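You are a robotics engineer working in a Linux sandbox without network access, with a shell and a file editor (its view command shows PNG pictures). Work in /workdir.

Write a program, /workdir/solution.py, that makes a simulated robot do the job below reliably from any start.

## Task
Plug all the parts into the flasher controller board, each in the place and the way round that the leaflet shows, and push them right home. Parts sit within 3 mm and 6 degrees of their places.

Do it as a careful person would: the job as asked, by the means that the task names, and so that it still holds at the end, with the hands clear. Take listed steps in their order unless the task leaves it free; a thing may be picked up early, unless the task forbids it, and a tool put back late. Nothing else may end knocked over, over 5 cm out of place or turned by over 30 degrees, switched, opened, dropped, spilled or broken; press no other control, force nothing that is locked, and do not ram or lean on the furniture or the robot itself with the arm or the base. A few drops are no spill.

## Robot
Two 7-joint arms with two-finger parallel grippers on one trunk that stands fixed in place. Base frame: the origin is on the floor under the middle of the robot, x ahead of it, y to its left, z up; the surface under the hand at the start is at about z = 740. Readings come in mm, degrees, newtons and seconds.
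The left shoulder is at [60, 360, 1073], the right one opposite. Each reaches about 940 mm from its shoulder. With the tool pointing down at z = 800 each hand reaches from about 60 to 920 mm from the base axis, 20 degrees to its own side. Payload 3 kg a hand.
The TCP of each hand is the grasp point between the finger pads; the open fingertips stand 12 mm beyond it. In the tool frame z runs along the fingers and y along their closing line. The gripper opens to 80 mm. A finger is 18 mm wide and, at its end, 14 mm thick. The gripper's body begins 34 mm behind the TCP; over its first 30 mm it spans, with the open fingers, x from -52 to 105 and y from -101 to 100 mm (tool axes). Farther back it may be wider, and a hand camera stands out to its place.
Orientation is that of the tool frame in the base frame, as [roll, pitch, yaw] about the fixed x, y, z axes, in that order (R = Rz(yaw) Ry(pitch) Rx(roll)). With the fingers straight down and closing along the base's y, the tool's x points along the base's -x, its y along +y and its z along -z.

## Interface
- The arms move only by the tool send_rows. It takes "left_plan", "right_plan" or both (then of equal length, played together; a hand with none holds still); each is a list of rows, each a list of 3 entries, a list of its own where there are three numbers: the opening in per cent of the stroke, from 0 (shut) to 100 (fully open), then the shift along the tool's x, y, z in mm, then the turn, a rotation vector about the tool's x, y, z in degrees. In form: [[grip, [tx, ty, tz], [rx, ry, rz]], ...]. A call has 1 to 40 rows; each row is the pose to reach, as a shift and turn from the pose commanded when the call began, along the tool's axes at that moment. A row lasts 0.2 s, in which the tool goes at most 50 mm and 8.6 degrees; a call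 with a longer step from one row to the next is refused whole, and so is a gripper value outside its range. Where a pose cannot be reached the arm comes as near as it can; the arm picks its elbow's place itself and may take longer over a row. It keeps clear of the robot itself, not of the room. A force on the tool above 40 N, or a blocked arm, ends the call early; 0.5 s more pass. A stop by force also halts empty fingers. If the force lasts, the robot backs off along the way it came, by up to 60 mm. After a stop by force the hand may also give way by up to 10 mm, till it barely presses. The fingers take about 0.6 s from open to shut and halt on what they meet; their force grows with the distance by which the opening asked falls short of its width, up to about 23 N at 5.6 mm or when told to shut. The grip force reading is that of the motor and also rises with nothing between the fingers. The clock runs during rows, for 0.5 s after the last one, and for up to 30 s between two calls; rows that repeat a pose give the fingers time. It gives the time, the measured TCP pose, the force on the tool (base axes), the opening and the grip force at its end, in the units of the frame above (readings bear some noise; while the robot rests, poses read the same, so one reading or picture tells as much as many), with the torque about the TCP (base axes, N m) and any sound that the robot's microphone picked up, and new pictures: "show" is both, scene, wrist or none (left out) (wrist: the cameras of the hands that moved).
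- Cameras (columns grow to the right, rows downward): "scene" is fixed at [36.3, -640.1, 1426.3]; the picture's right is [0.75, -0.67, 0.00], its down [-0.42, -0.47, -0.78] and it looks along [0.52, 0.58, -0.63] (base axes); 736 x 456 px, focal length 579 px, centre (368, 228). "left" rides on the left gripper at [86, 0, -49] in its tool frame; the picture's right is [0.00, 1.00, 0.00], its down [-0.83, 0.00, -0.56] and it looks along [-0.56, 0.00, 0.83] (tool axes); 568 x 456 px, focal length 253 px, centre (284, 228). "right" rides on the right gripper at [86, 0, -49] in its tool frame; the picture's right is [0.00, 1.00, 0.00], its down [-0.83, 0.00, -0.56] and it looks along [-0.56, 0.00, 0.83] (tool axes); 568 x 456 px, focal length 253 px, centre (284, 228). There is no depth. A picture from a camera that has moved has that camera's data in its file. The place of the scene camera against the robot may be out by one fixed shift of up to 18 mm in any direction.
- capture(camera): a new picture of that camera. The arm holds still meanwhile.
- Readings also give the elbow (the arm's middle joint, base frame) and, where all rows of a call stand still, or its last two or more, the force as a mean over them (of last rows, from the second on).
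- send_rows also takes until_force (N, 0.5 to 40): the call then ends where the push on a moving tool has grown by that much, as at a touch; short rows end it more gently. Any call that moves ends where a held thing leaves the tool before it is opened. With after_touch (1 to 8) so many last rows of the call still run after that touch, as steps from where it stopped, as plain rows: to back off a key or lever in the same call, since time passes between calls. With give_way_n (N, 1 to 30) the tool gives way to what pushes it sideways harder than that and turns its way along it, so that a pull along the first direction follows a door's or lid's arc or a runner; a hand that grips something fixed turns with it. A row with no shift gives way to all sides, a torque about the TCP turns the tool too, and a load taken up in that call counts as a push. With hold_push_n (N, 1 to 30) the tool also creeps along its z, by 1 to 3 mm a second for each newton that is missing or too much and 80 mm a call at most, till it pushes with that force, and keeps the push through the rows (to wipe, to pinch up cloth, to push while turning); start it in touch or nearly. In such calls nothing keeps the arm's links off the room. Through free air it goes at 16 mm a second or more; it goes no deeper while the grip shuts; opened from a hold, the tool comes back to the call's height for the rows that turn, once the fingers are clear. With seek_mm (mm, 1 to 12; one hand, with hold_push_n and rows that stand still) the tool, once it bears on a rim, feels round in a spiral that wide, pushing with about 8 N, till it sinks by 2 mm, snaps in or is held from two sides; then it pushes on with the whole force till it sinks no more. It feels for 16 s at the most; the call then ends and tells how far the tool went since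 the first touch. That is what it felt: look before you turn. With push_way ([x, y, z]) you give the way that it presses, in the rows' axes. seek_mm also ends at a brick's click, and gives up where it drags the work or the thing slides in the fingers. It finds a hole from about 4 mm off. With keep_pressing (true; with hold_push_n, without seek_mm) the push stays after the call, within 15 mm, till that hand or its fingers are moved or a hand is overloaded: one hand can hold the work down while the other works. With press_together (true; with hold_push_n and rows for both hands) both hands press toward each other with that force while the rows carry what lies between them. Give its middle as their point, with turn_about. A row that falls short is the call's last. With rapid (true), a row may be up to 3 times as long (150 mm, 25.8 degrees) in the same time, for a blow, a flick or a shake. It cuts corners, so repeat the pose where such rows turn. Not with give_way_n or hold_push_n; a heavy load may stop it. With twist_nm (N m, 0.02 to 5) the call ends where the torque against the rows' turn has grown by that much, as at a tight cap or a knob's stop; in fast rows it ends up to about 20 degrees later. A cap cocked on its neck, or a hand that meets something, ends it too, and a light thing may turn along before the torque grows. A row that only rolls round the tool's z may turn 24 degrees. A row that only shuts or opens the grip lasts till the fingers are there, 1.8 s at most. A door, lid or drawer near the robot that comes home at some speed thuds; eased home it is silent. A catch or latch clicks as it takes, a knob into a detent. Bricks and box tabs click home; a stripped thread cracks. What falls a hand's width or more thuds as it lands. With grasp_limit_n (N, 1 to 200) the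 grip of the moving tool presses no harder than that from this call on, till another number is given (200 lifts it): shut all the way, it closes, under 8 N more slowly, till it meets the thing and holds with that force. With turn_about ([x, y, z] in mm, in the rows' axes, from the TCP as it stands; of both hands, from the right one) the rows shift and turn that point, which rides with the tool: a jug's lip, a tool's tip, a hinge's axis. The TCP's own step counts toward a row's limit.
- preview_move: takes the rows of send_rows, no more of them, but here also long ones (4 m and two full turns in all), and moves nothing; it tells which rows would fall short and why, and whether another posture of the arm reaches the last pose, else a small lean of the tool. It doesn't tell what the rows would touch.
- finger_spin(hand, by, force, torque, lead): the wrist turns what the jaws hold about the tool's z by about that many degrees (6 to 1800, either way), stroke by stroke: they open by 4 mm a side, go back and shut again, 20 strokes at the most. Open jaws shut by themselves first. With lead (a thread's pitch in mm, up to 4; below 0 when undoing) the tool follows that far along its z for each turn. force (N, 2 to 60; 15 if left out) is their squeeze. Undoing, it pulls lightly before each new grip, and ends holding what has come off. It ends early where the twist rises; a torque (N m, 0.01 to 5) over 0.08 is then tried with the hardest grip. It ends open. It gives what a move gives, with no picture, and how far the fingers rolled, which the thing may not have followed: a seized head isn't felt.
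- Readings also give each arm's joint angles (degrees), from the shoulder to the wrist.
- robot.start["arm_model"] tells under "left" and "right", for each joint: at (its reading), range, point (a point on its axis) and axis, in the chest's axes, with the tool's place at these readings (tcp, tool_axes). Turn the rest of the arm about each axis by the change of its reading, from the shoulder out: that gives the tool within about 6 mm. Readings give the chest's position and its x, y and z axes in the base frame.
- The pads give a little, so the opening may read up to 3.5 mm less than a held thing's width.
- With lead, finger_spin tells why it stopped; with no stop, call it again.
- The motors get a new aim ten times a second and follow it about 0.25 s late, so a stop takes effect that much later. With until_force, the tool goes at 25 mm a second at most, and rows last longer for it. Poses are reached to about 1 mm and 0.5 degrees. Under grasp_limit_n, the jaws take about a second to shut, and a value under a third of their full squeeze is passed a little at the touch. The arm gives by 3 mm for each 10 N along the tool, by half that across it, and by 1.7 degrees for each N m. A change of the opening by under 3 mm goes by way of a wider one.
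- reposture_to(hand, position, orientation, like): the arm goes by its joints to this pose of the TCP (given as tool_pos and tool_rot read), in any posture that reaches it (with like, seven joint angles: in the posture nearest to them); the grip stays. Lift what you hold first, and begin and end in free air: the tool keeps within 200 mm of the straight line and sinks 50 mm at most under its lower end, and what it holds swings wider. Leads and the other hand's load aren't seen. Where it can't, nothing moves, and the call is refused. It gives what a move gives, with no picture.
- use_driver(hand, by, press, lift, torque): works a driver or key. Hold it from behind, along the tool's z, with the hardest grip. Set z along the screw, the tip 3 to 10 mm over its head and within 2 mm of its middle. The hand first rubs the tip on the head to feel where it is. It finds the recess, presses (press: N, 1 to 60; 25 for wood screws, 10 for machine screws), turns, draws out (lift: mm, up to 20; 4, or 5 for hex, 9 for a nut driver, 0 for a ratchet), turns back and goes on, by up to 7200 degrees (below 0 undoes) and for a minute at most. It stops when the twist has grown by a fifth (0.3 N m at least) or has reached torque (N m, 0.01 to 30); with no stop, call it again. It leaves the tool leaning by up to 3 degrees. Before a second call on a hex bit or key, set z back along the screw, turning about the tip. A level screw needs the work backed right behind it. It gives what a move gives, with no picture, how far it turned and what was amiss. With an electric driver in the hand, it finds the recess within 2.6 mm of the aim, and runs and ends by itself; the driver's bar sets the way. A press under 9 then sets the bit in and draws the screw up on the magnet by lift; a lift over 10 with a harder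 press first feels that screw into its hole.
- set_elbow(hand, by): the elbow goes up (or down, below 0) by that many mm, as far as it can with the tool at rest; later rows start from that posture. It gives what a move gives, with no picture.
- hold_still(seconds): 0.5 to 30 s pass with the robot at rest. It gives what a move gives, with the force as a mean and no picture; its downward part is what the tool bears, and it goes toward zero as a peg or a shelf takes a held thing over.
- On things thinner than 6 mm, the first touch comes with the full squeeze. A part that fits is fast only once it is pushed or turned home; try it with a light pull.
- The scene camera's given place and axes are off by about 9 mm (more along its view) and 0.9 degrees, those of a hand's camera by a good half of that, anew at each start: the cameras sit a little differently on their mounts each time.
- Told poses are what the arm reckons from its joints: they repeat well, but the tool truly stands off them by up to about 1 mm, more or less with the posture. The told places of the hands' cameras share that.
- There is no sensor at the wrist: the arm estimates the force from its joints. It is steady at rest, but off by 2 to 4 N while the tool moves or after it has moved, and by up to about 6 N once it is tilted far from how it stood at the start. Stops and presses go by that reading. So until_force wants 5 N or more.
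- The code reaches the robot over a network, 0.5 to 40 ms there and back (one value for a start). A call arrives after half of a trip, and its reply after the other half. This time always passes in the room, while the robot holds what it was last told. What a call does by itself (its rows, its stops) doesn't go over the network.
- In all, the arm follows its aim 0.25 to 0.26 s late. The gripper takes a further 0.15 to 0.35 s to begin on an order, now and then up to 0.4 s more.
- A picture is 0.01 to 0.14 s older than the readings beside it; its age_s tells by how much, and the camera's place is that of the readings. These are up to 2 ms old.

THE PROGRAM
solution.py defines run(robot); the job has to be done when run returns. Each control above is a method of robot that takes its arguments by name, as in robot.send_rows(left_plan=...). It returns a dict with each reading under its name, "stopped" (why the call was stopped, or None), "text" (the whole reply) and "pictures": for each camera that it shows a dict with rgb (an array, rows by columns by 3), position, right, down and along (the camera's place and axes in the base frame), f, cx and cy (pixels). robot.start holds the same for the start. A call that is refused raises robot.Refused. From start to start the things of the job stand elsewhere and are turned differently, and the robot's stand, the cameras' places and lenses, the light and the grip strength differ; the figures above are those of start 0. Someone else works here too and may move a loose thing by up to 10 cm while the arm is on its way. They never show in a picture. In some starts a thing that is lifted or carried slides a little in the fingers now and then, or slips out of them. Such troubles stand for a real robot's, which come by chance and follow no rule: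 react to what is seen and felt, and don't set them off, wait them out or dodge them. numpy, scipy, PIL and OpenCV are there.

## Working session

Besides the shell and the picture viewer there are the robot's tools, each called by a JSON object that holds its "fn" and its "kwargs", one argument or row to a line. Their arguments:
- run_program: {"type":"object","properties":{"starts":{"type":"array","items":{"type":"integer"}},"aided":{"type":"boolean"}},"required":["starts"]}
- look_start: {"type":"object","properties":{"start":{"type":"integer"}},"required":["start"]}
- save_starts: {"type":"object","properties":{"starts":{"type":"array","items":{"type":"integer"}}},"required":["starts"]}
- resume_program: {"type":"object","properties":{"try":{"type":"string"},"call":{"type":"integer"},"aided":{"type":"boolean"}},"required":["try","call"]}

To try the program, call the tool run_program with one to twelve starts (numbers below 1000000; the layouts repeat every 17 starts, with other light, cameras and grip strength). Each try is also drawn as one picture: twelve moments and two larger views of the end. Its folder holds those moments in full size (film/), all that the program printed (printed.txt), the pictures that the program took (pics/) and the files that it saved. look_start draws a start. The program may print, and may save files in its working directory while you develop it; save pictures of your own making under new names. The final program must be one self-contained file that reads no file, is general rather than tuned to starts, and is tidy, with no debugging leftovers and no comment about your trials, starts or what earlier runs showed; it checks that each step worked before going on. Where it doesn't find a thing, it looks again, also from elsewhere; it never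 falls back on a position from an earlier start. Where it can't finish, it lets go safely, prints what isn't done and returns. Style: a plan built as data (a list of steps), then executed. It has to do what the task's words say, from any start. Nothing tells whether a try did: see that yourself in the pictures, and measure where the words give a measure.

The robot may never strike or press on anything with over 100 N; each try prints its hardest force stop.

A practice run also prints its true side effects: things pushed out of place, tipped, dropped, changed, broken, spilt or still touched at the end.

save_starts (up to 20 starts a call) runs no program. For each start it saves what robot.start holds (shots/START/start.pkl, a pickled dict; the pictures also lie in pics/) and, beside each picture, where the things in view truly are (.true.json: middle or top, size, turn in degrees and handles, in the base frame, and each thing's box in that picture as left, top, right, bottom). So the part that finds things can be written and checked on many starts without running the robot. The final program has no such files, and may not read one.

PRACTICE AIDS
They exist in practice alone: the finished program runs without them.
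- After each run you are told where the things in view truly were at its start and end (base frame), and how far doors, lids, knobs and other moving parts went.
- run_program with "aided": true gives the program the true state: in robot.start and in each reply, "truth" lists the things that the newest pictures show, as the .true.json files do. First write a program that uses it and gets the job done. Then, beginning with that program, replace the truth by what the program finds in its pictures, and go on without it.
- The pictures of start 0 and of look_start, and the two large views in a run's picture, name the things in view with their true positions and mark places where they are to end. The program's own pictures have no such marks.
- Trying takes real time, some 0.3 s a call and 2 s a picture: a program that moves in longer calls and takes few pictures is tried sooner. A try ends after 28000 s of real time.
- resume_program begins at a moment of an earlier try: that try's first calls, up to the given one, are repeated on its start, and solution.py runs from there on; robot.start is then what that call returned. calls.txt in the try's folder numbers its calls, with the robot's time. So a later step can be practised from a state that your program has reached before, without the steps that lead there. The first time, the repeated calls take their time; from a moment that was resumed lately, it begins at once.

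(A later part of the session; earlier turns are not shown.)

{"fn": "run_program", "kwargs": {
  "starts": [37,54,71,35,41,43],
  "aided": true
}}

```text
start 37: the program ran to its end; ended at 1223 s after 654 calls; force stops 0; side effects: none; picture: runs/015_start37/film.png
truly, at the start (base frame, mm): relay middle [572.0, 69.0, 748.0], turned 83.0 degrees; red fuse middle [836.0, -46.0, 742.0], turned -16.0 degrees; green terminal plug middle [486.0, 127.0, 751.0], turned 90.0 degrees; relay middle [894.0, 117.0, 758.0], turned -12.0 degrees; yellow fuse middle [808.0, -92.0, 742.0], turned -81.0 degrees; green terminal plug middle [568.0, -24.0, 751.0], turned 160.0 degrees; relay middle [552.0, -80.0, 758.0], turned -96.0 degrees; blue fuse middle [554.0, -134.0, 742.0], turned 62.0 degrees; green terminal plug middle [799.0, -342.0, 751.0], turned 98.0 degrees; orange terminal plug middle [706.0, -408.0, 751.0], turned 75.0 degrees; timer card middle [715.0, -303.0, 769.0], turned -86.0 degrees; buzzer middle [621.0, -409.0, 752.0], turned -123.0 degrees; black knob middle [498.0, -395.0, 749.0], turned -122.0 degrees; parts holder middle [672.0, -283.0, 748.0], turned -86.0 degrees; parts holder middle [683.0, 132.0, 748.0], turned -90.0 degrees; blue lead middle [523.0, -562.0, 742.0]
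truly, at the end (base frame, mm): relay middle [572.0, 69.0, 748.0], turned 83.0 degrees; red fuse middle [643.0, 10.0, 779.0], turned 90.0 degrees; green terminal plug middle [486.0, 127.0, 751.0], turned 90.0 degrees; relay middle [894.0, 117.0, 758.0], turned -12.0 degrees; yellow fuse middle [643.0, -32.0, 779.0], turned 90.0 degrees; green terminal plug middle [568.0, -24.0, 751.0], turned 160.0 degrees; relay middle [552.0, -80.0, 758.0], turned -96.0 degrees; blue fuse middle [643.0, -74.0, 779.0], turned 90.0 degrees; green terminal plug middle [799.0, -342.0, 751.0], turned 98.0 degrees; orange terminal plug middle [706.0, -408.0, 751.0], turned 75.0 degrees; timer card middle [686.0, -142.0, 789.0], turned -90.0 degrees; buzzer middle [621.0, -409.0, 752.0], turned -123.0 degrees; black knob middle [498.0, -395.0, 749.0], turned -122.0 degrees; blue lead middle [523.0, -562.0, 742.0]; blue plug middle [501.0, -684.0, 746.0], turned 97.0 degrees; blue plug middle [545.0, -684.0, 746.0], turned 100.0 degrees
timer card into TIMER: it isn't where it was
blue fuse into FUSE 3: the fingers shut to 11.4 mm
blue fuse into FUSE 3: it isn't where it was
blue fuse into FUSE 3: the fingers shut to 11.4 mm
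blue fuse into FUSE 3: the fingers shut to 11.4 mm
blue fuse into FUSE 3: it isn't where it was
blue fuse into FUSE 3: the fingers shut to 11.4 mm
blue fuse into FUSE 3: the fingers shut to 11.4 mm
blue fuse into FUSE 3: the fingers shut to 11.4 mm
blue fuse into FUSE 3: the fingers shut to 11.4 mm
blue fuse into FUSE 3: it takes too many moves
blue fuse into FUSE 3: the fingers shut to 11.4 mm
blue fuse into FUSE 3: the fingers shut to 11.4 mm
blue fuse into FUSE 3: the fingers shut to 11.4 mm
yellow fuse into FUSE 2: it has turned in the fingers
yellow fuse into FUSE 2: it takes too many moves
yellow fuse into FUSE 2: the fingers met something
red fuse into FUSE 1: the fingers shut to 0.0 mm
red fuse into FUSE 1: it isn't where it was
red fuse into FUSE 1: the fingers shut to 11.2 mm
red fuse into FUSE 1: it isn't where it was
All the parts are plugged in.

start 54: the program ran to its end; ended at 661 s after 357 calls; force stops 0; side effects: none; picture: runs/015_start54/film.png
truly, at the start (base frame, mm): relay middle [572.0, 69.0, 748.0], turned 83.0 degrees; red fuse middle [836.0, -46.0, 742.0], turned -16.0 degrees; green terminal plug middle [486.0, 127.0, 751.0], turned 90.0 degrees; relay middle [894.0, 117.0, 758.0], turned -12.0 degrees; yellow fuse middle [808.0, -92.0, 742.0], turned -81.0 degrees; green terminal plug middle [568.0, -24.0, 751.0], turned 160.0 degrees; relay middle [552.0, -80.0, 758.0], turned -96.0 degrees; blue fuse middle [554.0, -134.0, 742.0], turned 62.0 degrees; green terminal plug middle [799.0, -342.0, 751.0], turned 98.0 degrees; orange terminal plug middle [706.0, -408.0, 751.0], turned 75.0 degrees; timer card middle [715.0, -303.0, 769.0], turned -86.0 degrees; buzzer middle [621.0, -409.0, 752.0], turned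 -123.0 degrees; black knob middle [498.0, -395.0, 749.0], turned -122.0 degrees; parts holder middle [683.0, 132.0, 748.0], turned -90.0 degrees; parts holder middle [672.0, -283.0, 748.0], turned -86.0 degrees; blue lead middle [523.0, -562.0, 742.0]
truly, at the end (base frame, mm): relay middle [572.0, 69.0, 748.0], turned 83.0 degrees; red fuse middle [643.0, 10.0, 779.0], turned 90.0 degrees; green terminal plug middle [486.0, 127.0, 751.0], turned 90.0 degrees; relay middle [894.0, 117.0, 758.0], turned -12.0 degrees; yellow fuse middle [643.0, -32.0, 779.0], turned -90.0 degrees; green terminal plug middle [568.0, -24.0, 751.0], turned 160.0 degrees; relay middle [552.0, -80.0, 758.0], turned -96.0 degrees; blue fuse middle [643.0, -74.0, 779.0], turned 90.0 degrees; green terminal plug middle [799.0, -342.0, 751.0], turned 98.0 degrees; orange terminal plug middle [706.0, -408.0, 751.0], turned 75.0 degrees; timer card middle [686.0, -142.0, 789.0], turned -90.0 degrees; buzzer middle [621.0, -409.0, 752.0], turned -123.0 degrees; black knob middle [498.0, -395.0, 749.0], turned -122.0 degrees; blue lead middle [523.0, -562.0, 742.0]; blue plug middle [501.0, -684.0, 746.0], turned 97.0 degrees; blue plug middle [545.0, -684.0, 746.0], turned 100.0 degrees
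timer card into TIMER: it isn't where it was
timer card into TIMER: it isn't where it was
red fuse into FUSE 1: the fingers shut to 11.4 mm
red fuse into FUSE 1: the fingers shut to 11.4 mm
All the parts are plugged in.

start 71: the program ran to its end; ended at 541 s after 301 calls; force stops 1, the hardest at 40 N; side effects: none; picture: runs/015_start71/film.png
truly, at the start (base frame, mm): relay middle [572.0, 69.0, 748.0], turned 83.0 degrees; red fuse middle [836.0, -46.0, 742.0], turned -16.0 degrees; green terminal plug middle [486.0, 127.0, 751.0], turned 90.0 degrees; relay middle [894.0, 117.0, 758.0], turned -12.0 degrees; yellow fuse middle [808.0, -92.0, 742.0], turned -81.0 degrees; green terminal plug middle [568.0, -24.0, 751.0], turned 160.0 degrees; relay middle [552.0, -80.0, 758.0], turned -96.0 degrees; blue fuse middle [554.0, -134.0, 742.0], turned 62.0 degrees; green terminal plug middle [799.0, -342.0, 751.0], turned 98.0 degrees; orange terminal plug middle [706.0, -408.0, 751.0], turned 75.0 degrees; timer card middle [715.0, -303.0, 769.0], turned -86.0 degrees; buzzer middle [621.0, -409.0, 752.0], turned -123.0 degrees; black knob middle [498.0, -395.0, 749.0], turned -122.0 degrees; parts holder middle [672.0, -283.0, 748.0], turned -86.0 degrees; parts holder middle [683.0, 132.0, 748.0], turned -90.0 degrees
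truly, at the end (base frame, mm): relay middle [572.0, 69.0, 748.0], turned 83.0 degrees; red fuse middle [643.0, 10.0, 779.0], turned 90.0 degrees; green terminal plug middle [486.0, 127.0, 751.0], turned 90.0 degrees; relay middle [894.0, 117.0, 758.0], turned -12.0 degrees; yellow fuse middle [643.0, -32.0, 779.0], turned 90.0 degrees; relay middle [552.0, -80.0, 758.0], turned -96.0 degrees; blue fuse middle [643.0, -74.0, 779.0], turned 90.0 degrees; green terminal plug middle [799.0, -342.0, 751.0], turned 98.0 degrees; orange terminal plug middle [706.0, -408.0, 751.0], turned 75.0 degrees; timer card middle [685.0, -142.0, 789.0], turned -91.0 degrees; buzzer middle [621.0, -409.0, 752.0], turned -123.0 degrees; black knob middle [498.0, -395.0, 749.0], turned -122.0 degrees; blue lead middle [523.0, -562.0, 742.0]; blue plug middle [501.0, -684.0, 746.0], turned 97.0 degrees; blue plug middle [545.0, -684.0, 746.0], turned 100.0 degrees; yellow lead middle [623.0, -563.0, 742.0]
timer card into TIMER: it isn't where it was
yellow fuse into FUSE 2: the fingers met something
yellow fuse into FUSE 2: it isn't where it was
red fuse into FUSE 1: the fingers shut to 0.0 mm
red fuse into FUSE 1: it isn't where it was
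All the parts are plugged in.

start 35: the program ran to its end; ended at 459 s after 243 calls; force stops 0; side effects: none; picture: runs/015_start35/film.png
truly, at the start (base frame, mm): relay middle [536.0, 144.0, 758.0], turned 13.0 degrees; red fuse middle [815.0, 203.0, 742.0], turned -3.0 degrees; green terminal plug middle [518.0, 274.0, 751.0], turned -13.0 degrees; relay middle [782.0, -22.0, 758.0], turned -133.0 degrees; yellow fuse middle [686.0, -141.0, 742.0], turned -167.0 degrees; green terminal plug middle [769.0, 185.0, 751.0], turned -62.0 degrees; relay middle [564.0, -295.0, 758.0], turned -110.0 degrees; blue fuse middle [838.0, 84.0, 742.0], turned -100.0 degrees; green terminal plug middle [832.0, -60.0, 751.0], turned 100.0 degrees; orange terminal plug middle [667.0, -230.0, 760.0], turned 95.0 degrees; timer card middle [709.0, -226.0, 769.0], turned -85.0 degrees; buzzer middle [489.0, 8.0, 752.0], turned 72.0 degrees; black knob middle [786.0, -193.0, 749.0], turned -72.0 degrees; parts holder middle [683.0, 232.0, 748.0], turned -90.0 degrees; blue lead middle [523.0, -462.0, 742.0]; parts holder middle [665.0, -207.0, 748.0], turned -85.0 degrees
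truly, at the end (base frame, mm): relay middle [536.0, 144.0, 758.0], turned 13.0 degrees; red fuse middle [643.0, 110.0, 779.0], turned 90.0 degrees; green terminal plug middle [518.0, 274.0, 751.0], turned -13.0 degrees; relay middle [782.0, -22.0, 758.0], turned -133.0 degrees; yellow fuse middle [643.0, 68.0, 779.0], turned -90.0 degrees; green terminal plug middle [769.0, 185.0, 751.0], turned -62.0 degrees; relay middle [564.0, -295.0, 758.0], turned -110.0 degrees; blue fuse middle [643.0, 26.0, 779.0], turned -90.0 degrees; green terminal plug middle [832.0, -60.0, 751.0], turned 100.0 degrees; orange terminal plug middle [667.0, -229.0, 760.0], turned 95.0 degrees; timer card middle [685.0, -42.0, 789.0], turned -91.0 degrees; buzzer middle [489.0, 8.0, 752.0], turned 72.0 degrees; black knob middle [786.0, -193.0, 749.0], turned -72.0 degrees; blue plug middle [501.0, -584.0, 746.0], turned 97.0 degrees; blue plug middle [545.0, -584.0, 746.0], turned 100.0 degrees; blue lead middle [523.0, -462.0, 742.0]
timer card into TIMER: it isn't where it was
All the parts are plugged in.

start 41: the program ran to its end; ended at 481 s after 243 calls; force stops 0; side effects: none; picture: runs/015_start41/film.png
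truly, at the start (base frame, mm): relay middle [599.0, -86.0, 758.0], turned -101.0 degrees; red fuse middle [563.0, 77.0, 742.0], turned -90.0 degrees; green terminal plug middle [625.0, 162.0, 748.0], turned -31.0 degrees; relay middle [843.0, 149.0, 758.0], turned -32.0 degrees; yellow fuse middle [595.0, -17.0, 742.0], turned 134.0 degrees; green terminal plug middle [782.0, 60.0, 751.0], turned 144.0 degrees; relay middle [592.0, -243.0, 758.0], turned -96.0 degrees; blue fuse middle [631.0, -186.0, 742.0], turned 145.0 degrees; green terminal plug middle [873.0, -323.0, 751.0], turned -8.0 degrees; orange terminal plug middle [705.0, -404.0, 751.0], turned -117.0 degrees; timer card middle [793.0, -333.0, 769.0], turned -92.0 degrees; buzzer middle [646.0, -244.0, 752.0], turned 61.0 degrees; black knob middle [820.0, -421.0, 749.0], turned -175.0 degrees; blue lead middle [573.0, -562.0, 742.0]; parts holder middle [733.0, 132.0, 748.0], turned -90.0 degrees; yellow lead middle [673.0, -563.0, 742.0]
truly, at the end (base frame, mm): relay middle [599.0, -86.0, 758.0], turned -101.0 degrees; red fuse middle [693.0, 10.0, 779.0], turned 90.0 degrees; green terminal plug middle [625.0, 162.0, 748.0], turned -31.0 degrees; relay middle [843.0, 149.0, 758.0], turned -32.0 degrees; yellow fuse middle [693.0, -32.0, 780.0], turned 90.0 degrees; green terminal plug middle [782.0, 60.0, 751.0], turned 144.0 degrees; relay middle [592.0, -243.0, 758.0], turned -96.0 degrees; blue fuse middle [693.0, -74.0, 779.0], turned 90.0 degrees; green terminal plug middle [873.0, -323.0, 751.0], turned -8.0 degrees; orange terminal plug middle [705.0, -404.0, 751.0], turned -117.0 degrees; timer card middle [735.0, -142.0, 789.0], turned -89.0 degrees; buzzer middle [646.0, -244.0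, 752.0], turned 61.0 degrees; black knob middle [820.0, -421.0, 749.0], turned -175.0 degrees; blue lead middle [573.0, -562.0, 742.0]; blue plug middle [551.0, -684.0, 746.0], turned 97.0 degrees; blue plug middle [595.0, -684.0, 746.0], turned 100.0 degrees
blue fuse into FUSE 3: the fingers shut to 11.6 mm
yellow fuse into FUSE 2: there is no room for the fingers
All the parts are plugged in.

start 43: the program ran to its end; ended at 622 s after 341 calls; force stops 0; side effects: none; picture: runs/015_start43/film.png
truly, at the start (base frame, mm): relay middle [485.0, 197.0, 758.0], turned -66.0 degrees; red fuse middle [439.0, 166.0, 742.0], turned 13.0 degrees; green terminal plug middle [570.0, 374.0, 751.0], turned 85.0 degrees; relay middle [524.0, 111.0, 758.0], turned 176.0 degrees; yellow fuse middle [499.0, -79.0, 742.0], turned -53.0 degrees; green terminal plug middle [717.0, 228.0, 748.0], turned -84.0 degrees; relay middle [452.0, -13.0, 758.0], turned -66.0 degrees; blue fuse middle [437.0, 226.0, 742.0], turned -36.0 degrees; green terminal plug middle [755.0, -133.0, 751.0], turned 86.0 degrees; orange terminal plug middle [709.0, -235.0, 751.0], turned -127.0 degrees; timer card middle [675.0, -165.0, 769.0], turned -90.0 degrees; buzzer middle [814.0, -19.0, 752.0], turned 104.0 degrees; black knob middle [753.0, 154.0, 749.0], turned -125.0 degrees; parts holder middle [633.0, -142.0, 748.0], turned -90.0 degrees; parts holder middle [683.0, 319.0, 748.0], turned -91.0 degrees; yellow lead middle [573.0, -413.0, 742.0]
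truly, at the end (base frame, mm): relay middle [485.0, 197.0, 758.0], turned -66.0 degrees; red fuse middle [593.0, 160.0, 779.0], turned -90.0 degrees; green terminal plug middle [570.0, 374.0, 751.0], turned 85.0 degrees; relay middle [524.0, 111.0, 758.0], turned 176.0 degrees; yellow fuse middle [593.0, 118.0, 779.0], turned 90.0 degrees; green terminal plug middle [717.0, 228.0, 748.0], turned -84.0 degrees; relay middle [452.0, -13.0, 758.0], turned -66.0 degrees; blue fuse middle [593.0, 76.0, 779.0], turned 90.0 degrees; green terminal plug middle [755.0, -133.0, 751.0], turned 86.0 degrees; orange terminal plug middle [709.0, -235.0, 751.0], turned -127.0 degrees; timer card middle [636.0, 8.0, 789.0], turned -90.0 degrees; buzzer middle [814.0, -19.0, 752.0], turned 104.0 degrees; black knob middle [753.0, 154.0, 749.0], turned -125.0 degrees; blue plug middle [451.0, -534.0, 746.0], turned 97.0 degrees; blue plug middle [495.0, -534.0, 746.0], turned 100.0 degrees; yellow plug middle [551.0, -534.0, 746.0], turned 103.0 degrees
timer card into TIMER: it isn't where it was
timer card into TIMER: the right arm was held up: stopped in row 5 (right hand): the held 
blue fuse into FUSE 3: it isn't where it was
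yellow fuse into FUSE 2: the fingers shut to 12.2 mm
All the parts are plugged in.
```

```bash
cd /workdir; for s in 37 71; do echo == $s; grep -v 'look \[\|seat\|looked\|stock' runs/015_start$s/log.txt | grep -v 'held \[' | cut -c1-112 | sed 's/ into [A-Z 0-9]*:/:/' ; done | head -120
```

```text
== 37
[31] lay on chip r~(-175,-33|-225,53 w40+9)
[46] topple r~(-47,-33|-90,64 w40+9)
[61] !! timer card: it isn't where it was
[67] TIMER [ 533. -225.  743.] up -0.0 r>(-90,48|-0,-43 w28+9)
[81]   push True off [-0.4 -0.6 -0.4] snap 
[84] fetch r~(-28,-0|45,-0 w19+9)
[95]   DROP [  8. -92.  -3.]
[103] forced drag
[108]   touched right [ 557.1 -122.1  804.4] 0 0 [-28.28 -28.28   0.  ]
[114] FUSE 3 [ 564. -114.  743.] up 0.0 r~(-259,-0|-0,0 w19+9)
[121] !! blue fuse: the fingers shut to 11.4 mm
[123] FUSE 3 [ 565. -114.  743.] up 0.0 r~(-79,-0|-270,0 w19+9)
[127] !! blue fuse: it isn't where it was
[134] FUSE 3 [ 562. -114.  743.] up 0.0 r~(-80,-0|90,0 w19+9)
[141] !! blue fuse: the fingers shut to 11.4 mm
[143] FUSE 3 [ 561. -113.  743.] up 0.0 r~(-260,-0|0,-0 w19+9)
[150] !! blue fuse: the fingers shut to 11.4 mm
[152] FUSE 3 [ 559. -115.  743.] up 0.0 r~(-80,-0|-270,0 w19+9)
[156] !! blue fuse: it isn't where it was
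[163] FUSE 3 [ 554. -116.  743.] up 0.0 r~(-80,-0|-270,0 w19+9)
[170] !! blue fuse: the fingers shut to 11.4 mm
[172] FUSE 3 [ 554. -114.  743.] up 0.0 r~(-260,-0|0,-0 w19+9)
[179] !! blue fuse: the fingers shut to 11.4 mm
[181] FUSE 3 [ 552. -116.  743.] up 0.0 r~(-260,-0|-0,0 w19+9)
[188] !! blue fuse: the fingers shut to 11.4 mm
[190] FUSE 3 [ 550. -116.  743.] up 0.0 r~(-80,-0|90,-0 w19+9)
[200] !! blue fuse: the fingers shut to 11.4 mm
[202] !! blue fuse: it takes too many moves
[236] FUSE 3 [ 543. -119.  743.] up 0.0 r~(-259,-0|0,-0 w19+9)
[243] !! blue fuse: the fingers shut to 11.4 mm
[245] FUSE 3 [ 544. -118.  743.] up 0.0 r~(-79,-0|90,-0 w19+9)
[252] !! blue fuse: the fingers shut to 11.4 mm
[254] FUSE 3 [ 542. -118.  743.] up 0.0 r~(-259,-0|0,-0 w19+9)
[261] !! blue fuse: the fingers shut to 11.4 mm
[263] FUSE 3 [ 541. -121.  743.] up 0.0 r~(12,-22|-90,-22 w19+4)
[280] FUSE 3 [ 533. -321.  743.] up 0.0 r>(-90,42|0,-46 w19+9)
[294]   push True off [-0.6  0.1 -0.3] snap 
[299] fetch r~(10,-0|45,-0 w19+9)
[310]   DROP [ 35. -88.  -2.]
[318] FUSE 2 NONE [ 605. -124.  743.]
[323]   touched right [ 552.9 -137.4  802.3] 0 20 [-38.64 -10.35   0.  ]
[329] FUSE 2 [ 602. -124.  749.] up 0.0 r>(4,-30|-180,58 w19+9)
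[343] !! yellow fuse: it has turned in the fingers
[349]   put back at [ 593. -124.  758.]
[357] FUSE 2 NONE [ 605. -124.  743.]
[362]   touched right [ 552.3 -137.6  802.5] 0 20 [-38.64 -10.35   0.  ]
[368] FUSE 2 NONE [ 606. -124.  743.]
[373]   touched right [ 553.4 -137.4  803.1] 0 20 [-38.64 -10.35   0.  ]
[379] FUSE 2 NONE [ 608. -124.  743.]
[384]   touched right [ 553.4 -123.8  802.2] 0 20 [-40.   0.   0.]
[390] FUSE 2 NONE [ 606. -124.  743.]
[395]   touched right [ 553.1 -136.8  803.7] 0 20 [-38.64 -10.35   0.  ]
[401] FUSE 2 NONE [ 607. -123.  743.]
[406]   touched right [ 553.8 -135.8  802.4] 0 20 [-38.64 -10.35   0.  ]
[412] FUSE 2 NONE [ 606. -124.  743.]
[417]   touched right [ 553.7 -137.7  802.7] 0 20 [-38.64 -10.35   0.  ]
[423] FUSE 2 NONE [ 606. -124.  743.]
[429]   touched right [ 555.2 -136.   805.2] 0 20 [-38.64 -10.35   0.  ]
[435] !! yellow fuse: it takes too many moves
[467] FUSE 2 [ 601. -125.  743.] up 0.0 r~(-0,15|45,15 w19+9)
[473] !! yellow fuse: the fingers met something
[474] FUSE 2 NONE [ 603. -124.  743.]
[479]   touched right [ 564.1 -136.1  807.6] 0 -20 [-38.64 -10.35   0.  ]
[485] FUSE 2 [ 574. -126.  743.] up 0.0 r~(-0,-0|45,0 w19+9)
[502] FUSE 2 [ 535. -162.  743.] up 0.0 l>(-135,45|0,-43 w19+9)
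[517]   push True off [ 0.  -0.3 -1. ] snap 
[521] fetch r~(43,-15|-0,-15 w19+9)
[530] !! red fuse: the fingers shut to 0.0 mm
[532] FUSE 1 [836. -46. 743.] up 0.0 r~(-136,22|90,22 w19+9)
[536] !! red fuse: it isn't where it was
[556] FUSE 1 NONE [860. -26. 743.]
[564]   touched right [823.3 -25.  809.6] -180 35 [-40.   0.   0.]
[583] FUSE 1 [822. -26. 743.] up 0.0 r~(-155,15|0,15 w19+9)
[592] !! red fuse: the fingers shut to 11.2 mm
[594] FUSE 1 [821. -25. 743.] up 0.0 r~(-144,15|0,15 w19+9)
[600] !! red fuse: it isn't where it was
[616] FUSE 1 [832. -25. 743.] up 0.0 l~(-211,22|45,22 w19+9)
[634] FUSE 1 [550. 158. 743.] up 0.0 l>(44,42|0,-46 w19+9)
[648]   push True off [ 0.6 -0.2 -3.5] snap 
[654] !! All the parts are plugged in.
== 71
[27] lay on chip r~(-175,-33|-225,53 w40+9)
[43] topple r~(-45,-33|-90,64 w40+9)
[58] !! timer card: it isn't where it was
[64] TIMER [ 533. -226.  743.] up -0.0 r>(-90,45|0,-46 w28+9)
[78]   push True off [-0.2  0.2  0.7] snap 
[81] fetch r~(-28,-0|45,-0 w19+9)
[92]   DROP [  5. -85.  -3.]
[100] forced drag
[105]   touched right [ 562.7 -146.   804.6] -60 0 [ -0. -40.   0.]
[111] FUSE 3 [ 564. -135.  742.] up 0.0 r~(31,-0|-90,0 w19+4)
[128] FUSE 3 [ 517. -244.  742.] up 0.0 r>(-90,42|0,-46 w19+9)
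[142]   push True off [ 0.5  0.3 -0.1] snap 
[146] fetch r~(10,-0|45,0 w19+9)
[157]   DROP [ 68. -90.  -2.]
[165] forced drag
[171]   touched right [ 551.6 -140.   802.1] 0 0 [-40.   0.   0.]
[177] FUSE 2 [ 596. -141.  742.] up 0.0 r~(-0,-0|45,0 w19+9)
[183] !! yellow fuse: the fingers met something
[184] FUSE 2 [ 599. -141.  742.] up 0.0 r~(-1,15|45,15 w19+9)
[201] FUSE 2 [ 532. -162.  743.] up 0.0 l>(-135,45|0,-43 w19+9)
[206] !! yellow fuse: it isn't where it was
[215] FUSE 2 [ 482. -111.  742.] up 0.0 l>(-135,45|0,-43 w19+9)
[230]   push True off [-0.4 -0.7 -0.2] snap 
[234] fetch r~(-207,22|-45,22 w19+9)
[243] !! red fuse: the fingers shut to 0.0 mm
[245] FUSE 1 [834. -46. 742.] up 0.0 r~(43,-15|-0,-15 w19+9)
[249] !! red fuse: it isn't where it was
[264] FUSE 1 [854. -52. 742.] up 0.0 r~(-162,22|90,22 w19+9)
[282] FUSE 1 [516.  14. 742.] up 0.0 r>(88,42|0,-45 w19+9)
[296]   push True off [0.1 0.2 0.4] snap 
[301] !! All the parts are plugged in.
```

```bash
cd /workdir; for s in 54 35 41 43; do echo == $s; grep -v 'look \[\|seat\|looked\|stock\|push True' runs/015_start$s/log.txt | grep -v 'held \[' | cut -c1-112 | sed 's/ into [A-Z 0-9]*:/:/' ; done | head -120; python3 dev/calls.py 015_start71 166 173 20 0 | cut -c1-200;  python3 dev/calls.py 015_start71 239 243 20 0 | cut -c1-200
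```

```text
== 54
[49] lay on chip r~(-176,-33|-225,53 w40+9)
[66] topple r~(-46,-33|45,64 w40+9)
[70] !! timer card: it isn't where it was
[77] TIMER [ 547. -379.  742.] up 0.0 r~(-46,15|0,16 w40+9)
[93] TIMER [ 534. -211.  743.] up -0.0 l~(-0,-33|45,65 w40+9)
[109] !! timer card: it isn't where it was
[115] TIMER [561. 169. 743.] up -0.0 l>(43,45|-0,-45 w28+9)
[133] fetch r~(-28,-0|45,-0 w19+9)
[145]   DROP [ -5. -85.  -2.]
[153] forced drag
[158]   touched right [ 572.  -112.7  804.9] 0 0 [-10.35 -38.64   0.  ]
[164] FUSE 3 [ 571. -112.  742.] up 0.0 r~(10,15|45,15 w19+9)
[181] FUSE 3 [ 518. -242.  742.] up 0.0 r>(45,42|-0,-45 w19+9)
[198] fetch r~(10,-0|45,0 w19+9)
[209]   DROP [ 98. -76.  -2.]
[217] forced drag
[222]   touched right [ 547.4 -177.3  806. ] 0 0 [-40.   0.   0.]
[228] FUSE 2 [ 542. -178.  742.] up 0.0 r~(6,-0|90,0 w19+9)
[245] FUSE 2 [ 520. -242.  743.] up 0.0 l>(-89,-33|-180,54 w19+9)
[265] fetch r~(-207,22|-45,22 w19+9)
[277]   DROP [-70. -82.  -3.]
[286] forced drag
[291]   touched right [569.7  14.3 804.2] 0 0 [-34.64  20.     0.  ]
[299] FUSE 1 [583.   7. 742.] up 0.0 l~(19,-0|-0,0 w19+9)
[306] !! red fuse: the fingers shut to 11.4 mm
[309] FUSE 1 [583.   7. 742.] up 0.0 l~(-162,-0|-0,-0 w19+9)
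[316] !! red fuse: the fingers shut to 11.4 mm
[318] FUSE 1 [583.   9. 743.] up 0.0 l~(18,-0|0,-0 w19+9)
[335] FUSE 1 [519.  15. 742.] up 0.0 r>(90,-30|-180,58 w19+9)
[357] !! All the parts are plugged in.
== 35
[31] lay on chip r~(-175,-33|-225,52 w40+9)
[46] topple r~(-46,-33|-225,64 w40+9)
[63] !! timer card: it isn't where it was
[69] TIMER [ 507. -132.  743.] up -0.0 r>(-226,45|0,-45 w28+9)
[86] fetch l~(-192,15|-0,15 w19+9)
[98]   DROP [ 41. -79.  -2.]
[108] FUSE 3 [560. -15. 742.] up 0.0 r~(-13,-0|-225,-0 w19+9)
[125] FUSE 3 [536. -64. 742.] up 0.0 r>(-45,-30|-180,58 w19+9)
[143] fetch r~(-257,-0|0,-0 w19+9)
[154]   DROP [ 82. -85.  -3.]
[162] FUSE 2 [572. -63. 742.] up 0.0 r>(-189,45|0,-43 w19+9)
[180] fetch l~(-94,-0|-45,0 w19+9)
[192]   DROP [-50.  84.  -2.]
[198] forced drag
[204]   touched left [801.8  61.6 806.9] 0 0 [40.  0.  0.]
[206] FUSE 1 [792.  63. 742.] up 0.0 l~(-17,-0|-135,0 w19+9)
[223] FUSE 1 [535. -66. 742.] up 0.0 l>(-134,45|0,-44 w19+9)
[243] !! All the parts are plugged in.
== 41
[23] topple None
[23] TIMER [ 793. -333.  768.] up 1.0 r>(89,-0|-270,1 w5+9)
[43] fetch r~(-35,-0|-45,-0 w19+4)
[50] !! blue fuse: the fingers shut to 11.6 mm
[52] FUSE 3 [ 631. -187.  742.] up 0.0 r~(35,15|-90,15 w19+4)
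[69] FUSE 3 [ 565. -324.  742.] up 0.0 r>(-92,45|0,-43 w19+9)
[92] fetch r~(44,-0|90,-0 w19+9)
[103]   DROP [ 45. -86.  -2.]
[129] forced drag
[129] !! yellow fuse: there is no room for the fingers
[153] FUSE 2 [ 648. -114.  742.] up 0.0 r~(-3,15|90,15 w19+9)
[170] FUSE 2 [563.  -2. 742.] up 0.0 r>(-269,-30|-180,58 w19+9)
[187] fetch l~(0,-0|-45,-0 w19+9)
[199]   DROP [ 88. -90.  -3.]
[209] forced drag
[215]   touched right [ 600.4 -177.8  808.3] 0 0 [-40.   0.   0.]
[221] FUSE 1 [ 611. -177.  742.] up 0.0 l>(-179,50|0,-38 w19+9)
[243] !! All the parts are plugged in.
== 43
[31] lay on chip r~(-180,-36|-225,50 w40+9)
[46] topple r~(-45,-33|-90,64 w40+9)
[61] !! timer card: it isn't where it was
[67] TIMER [ 485. -179.  743.] up 0.0 r>(89,-27|-180,63 w28+9)
[77] !! timer card: the right arm was held up: stopped in row 5 (right hand): the held thing left the
[86] TIMER [ 492. -153.  743.] up 0.0 r>(-79,42|0,-48 w28+9)
[114]   touched left [639.4   6.  869.8] -30 -1 None
[115] fetch l~(54,-0|-0,0 w19+4)
[127]   DROP [ 20. -86.  -2.]
[136] forced drag
[141]   touched left [480.1  55.1 804.9] -30 0 [-38.64  10.35   0.  ]
[147] FUSE 3 [480.  55. 742.] up 0.0 l~(6,-0|45,0 w19+9)
[164] FUSE 3 [533. 270. 742.] up 0.0 l>(45,42|0,-45 w19+9)
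[168] !! blue fuse: it isn't where it was
[175] FUSE 3 [492. 339. 742.] up 0.0 l>(45,45|0,-43 w19+9)
[193] fetch r~(37,-0|-45,0 w19+9)
[205]   DROP [-75. -87.  -3.]
[215] forced drag
[220]   touched left [510.2 164.4 805.1] 30 -20 [-34.64  20.     0.  ]
[226] FUSE 2 NONE [538. 147. 742.]
[232]   touched left [496.3 156.9 807.9] -90 0 [-38.64  10.35   0.  ]
[238] FUSE 2 [501. 156. 742.] up 0.0 l~(-91,-0|-135,0 w19+9)
[245] !! yellow fuse: the fingers shut to 12.2 mm
[247] FUSE 2 [501. 155. 743.] up 0.0 r~(89,-0|-225,-0 w19+9)
[264] FUSE 2 [488. -97. 742.] up 0.0 l>(-136,48|0,-40 w19+9)
[282] fetch l~(-77,-0|0,0 w19+9)
[293]   DROP [ 52. -87.  -2.]
[302] FUSE 1 [546.  27. 742.] up 0.0 l~(-168,30|45,30 w19+9)
[320] FUSE 1 [533. 268. 742.] up 0.0 l>(46,42|-180,-45 w19+9)
[341] !! All the parts are plugged in.
166 r 304.2 2 g0  [591.5, -151.5, 844.7] [ 180.   -8. -100.] F [-0.7, -1.1, 0.4] w 0.0  
167 r 307.4 13 g0  [589.5, -140.6, 808.2] [-180.    0.  180.] F [-0.8, -1.5, 1.6] w 0.0  
168 r 311.4 29 g0 {'until': 6.0} [590.1, -140.4, 759.6] [180.   0. 180.] F [-2.1, -0.3, 2.1] w 0.0  stopped in row 18 (r
169 r 314.1 11 g0 {'hold_': 6.0} [551.1, -140.8, 752.4] [ 180.    0. -180.] F [3.4, -2.1, 6.6] w 0.0  
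170 r 315.4 4 g0  [549.3, -141.3, 799.1] [180.   0. 180.] F [-1.1, -1.7, -1.4] w 0.0  
171 r 316.3 2 g0  [551.6, -140.0, 802.1] [180.   0. 180.] F [-1.4, -2.1, -0.4] w 0.0  
172 r 318.0 6 g100  [586.5, -140.4, 859.9] [-180.  -25. -180.] F [-0.4, -0.6, -0.5] w 79.5  
173 capture right []
239 capture right []
240 r 430.7 2 g39  [831.9, -44.7, 789.9] [180. -22. -27.] F [-1.6, -1.4, 2.3] w 31.0  
241 r 434.6 17 g39 {'until': 6.0} [831.5, -44.6, 754.9] [180. -22. -26.] F [-1.6, -2.4, 1.1] w 31.0  stopped in row 17 (r
242 r 435.5 2 g39  [831.6, -44.6, 755.0] [180. -22. -26.] F [-1.7, -2.5, 0.6] w 31.0  
243 r 436.8 2 g0  [831.6, -44.5, 755.3] [180. -22. -26.] F [-1.9, -1.9, 2.4] w 0.0  
```

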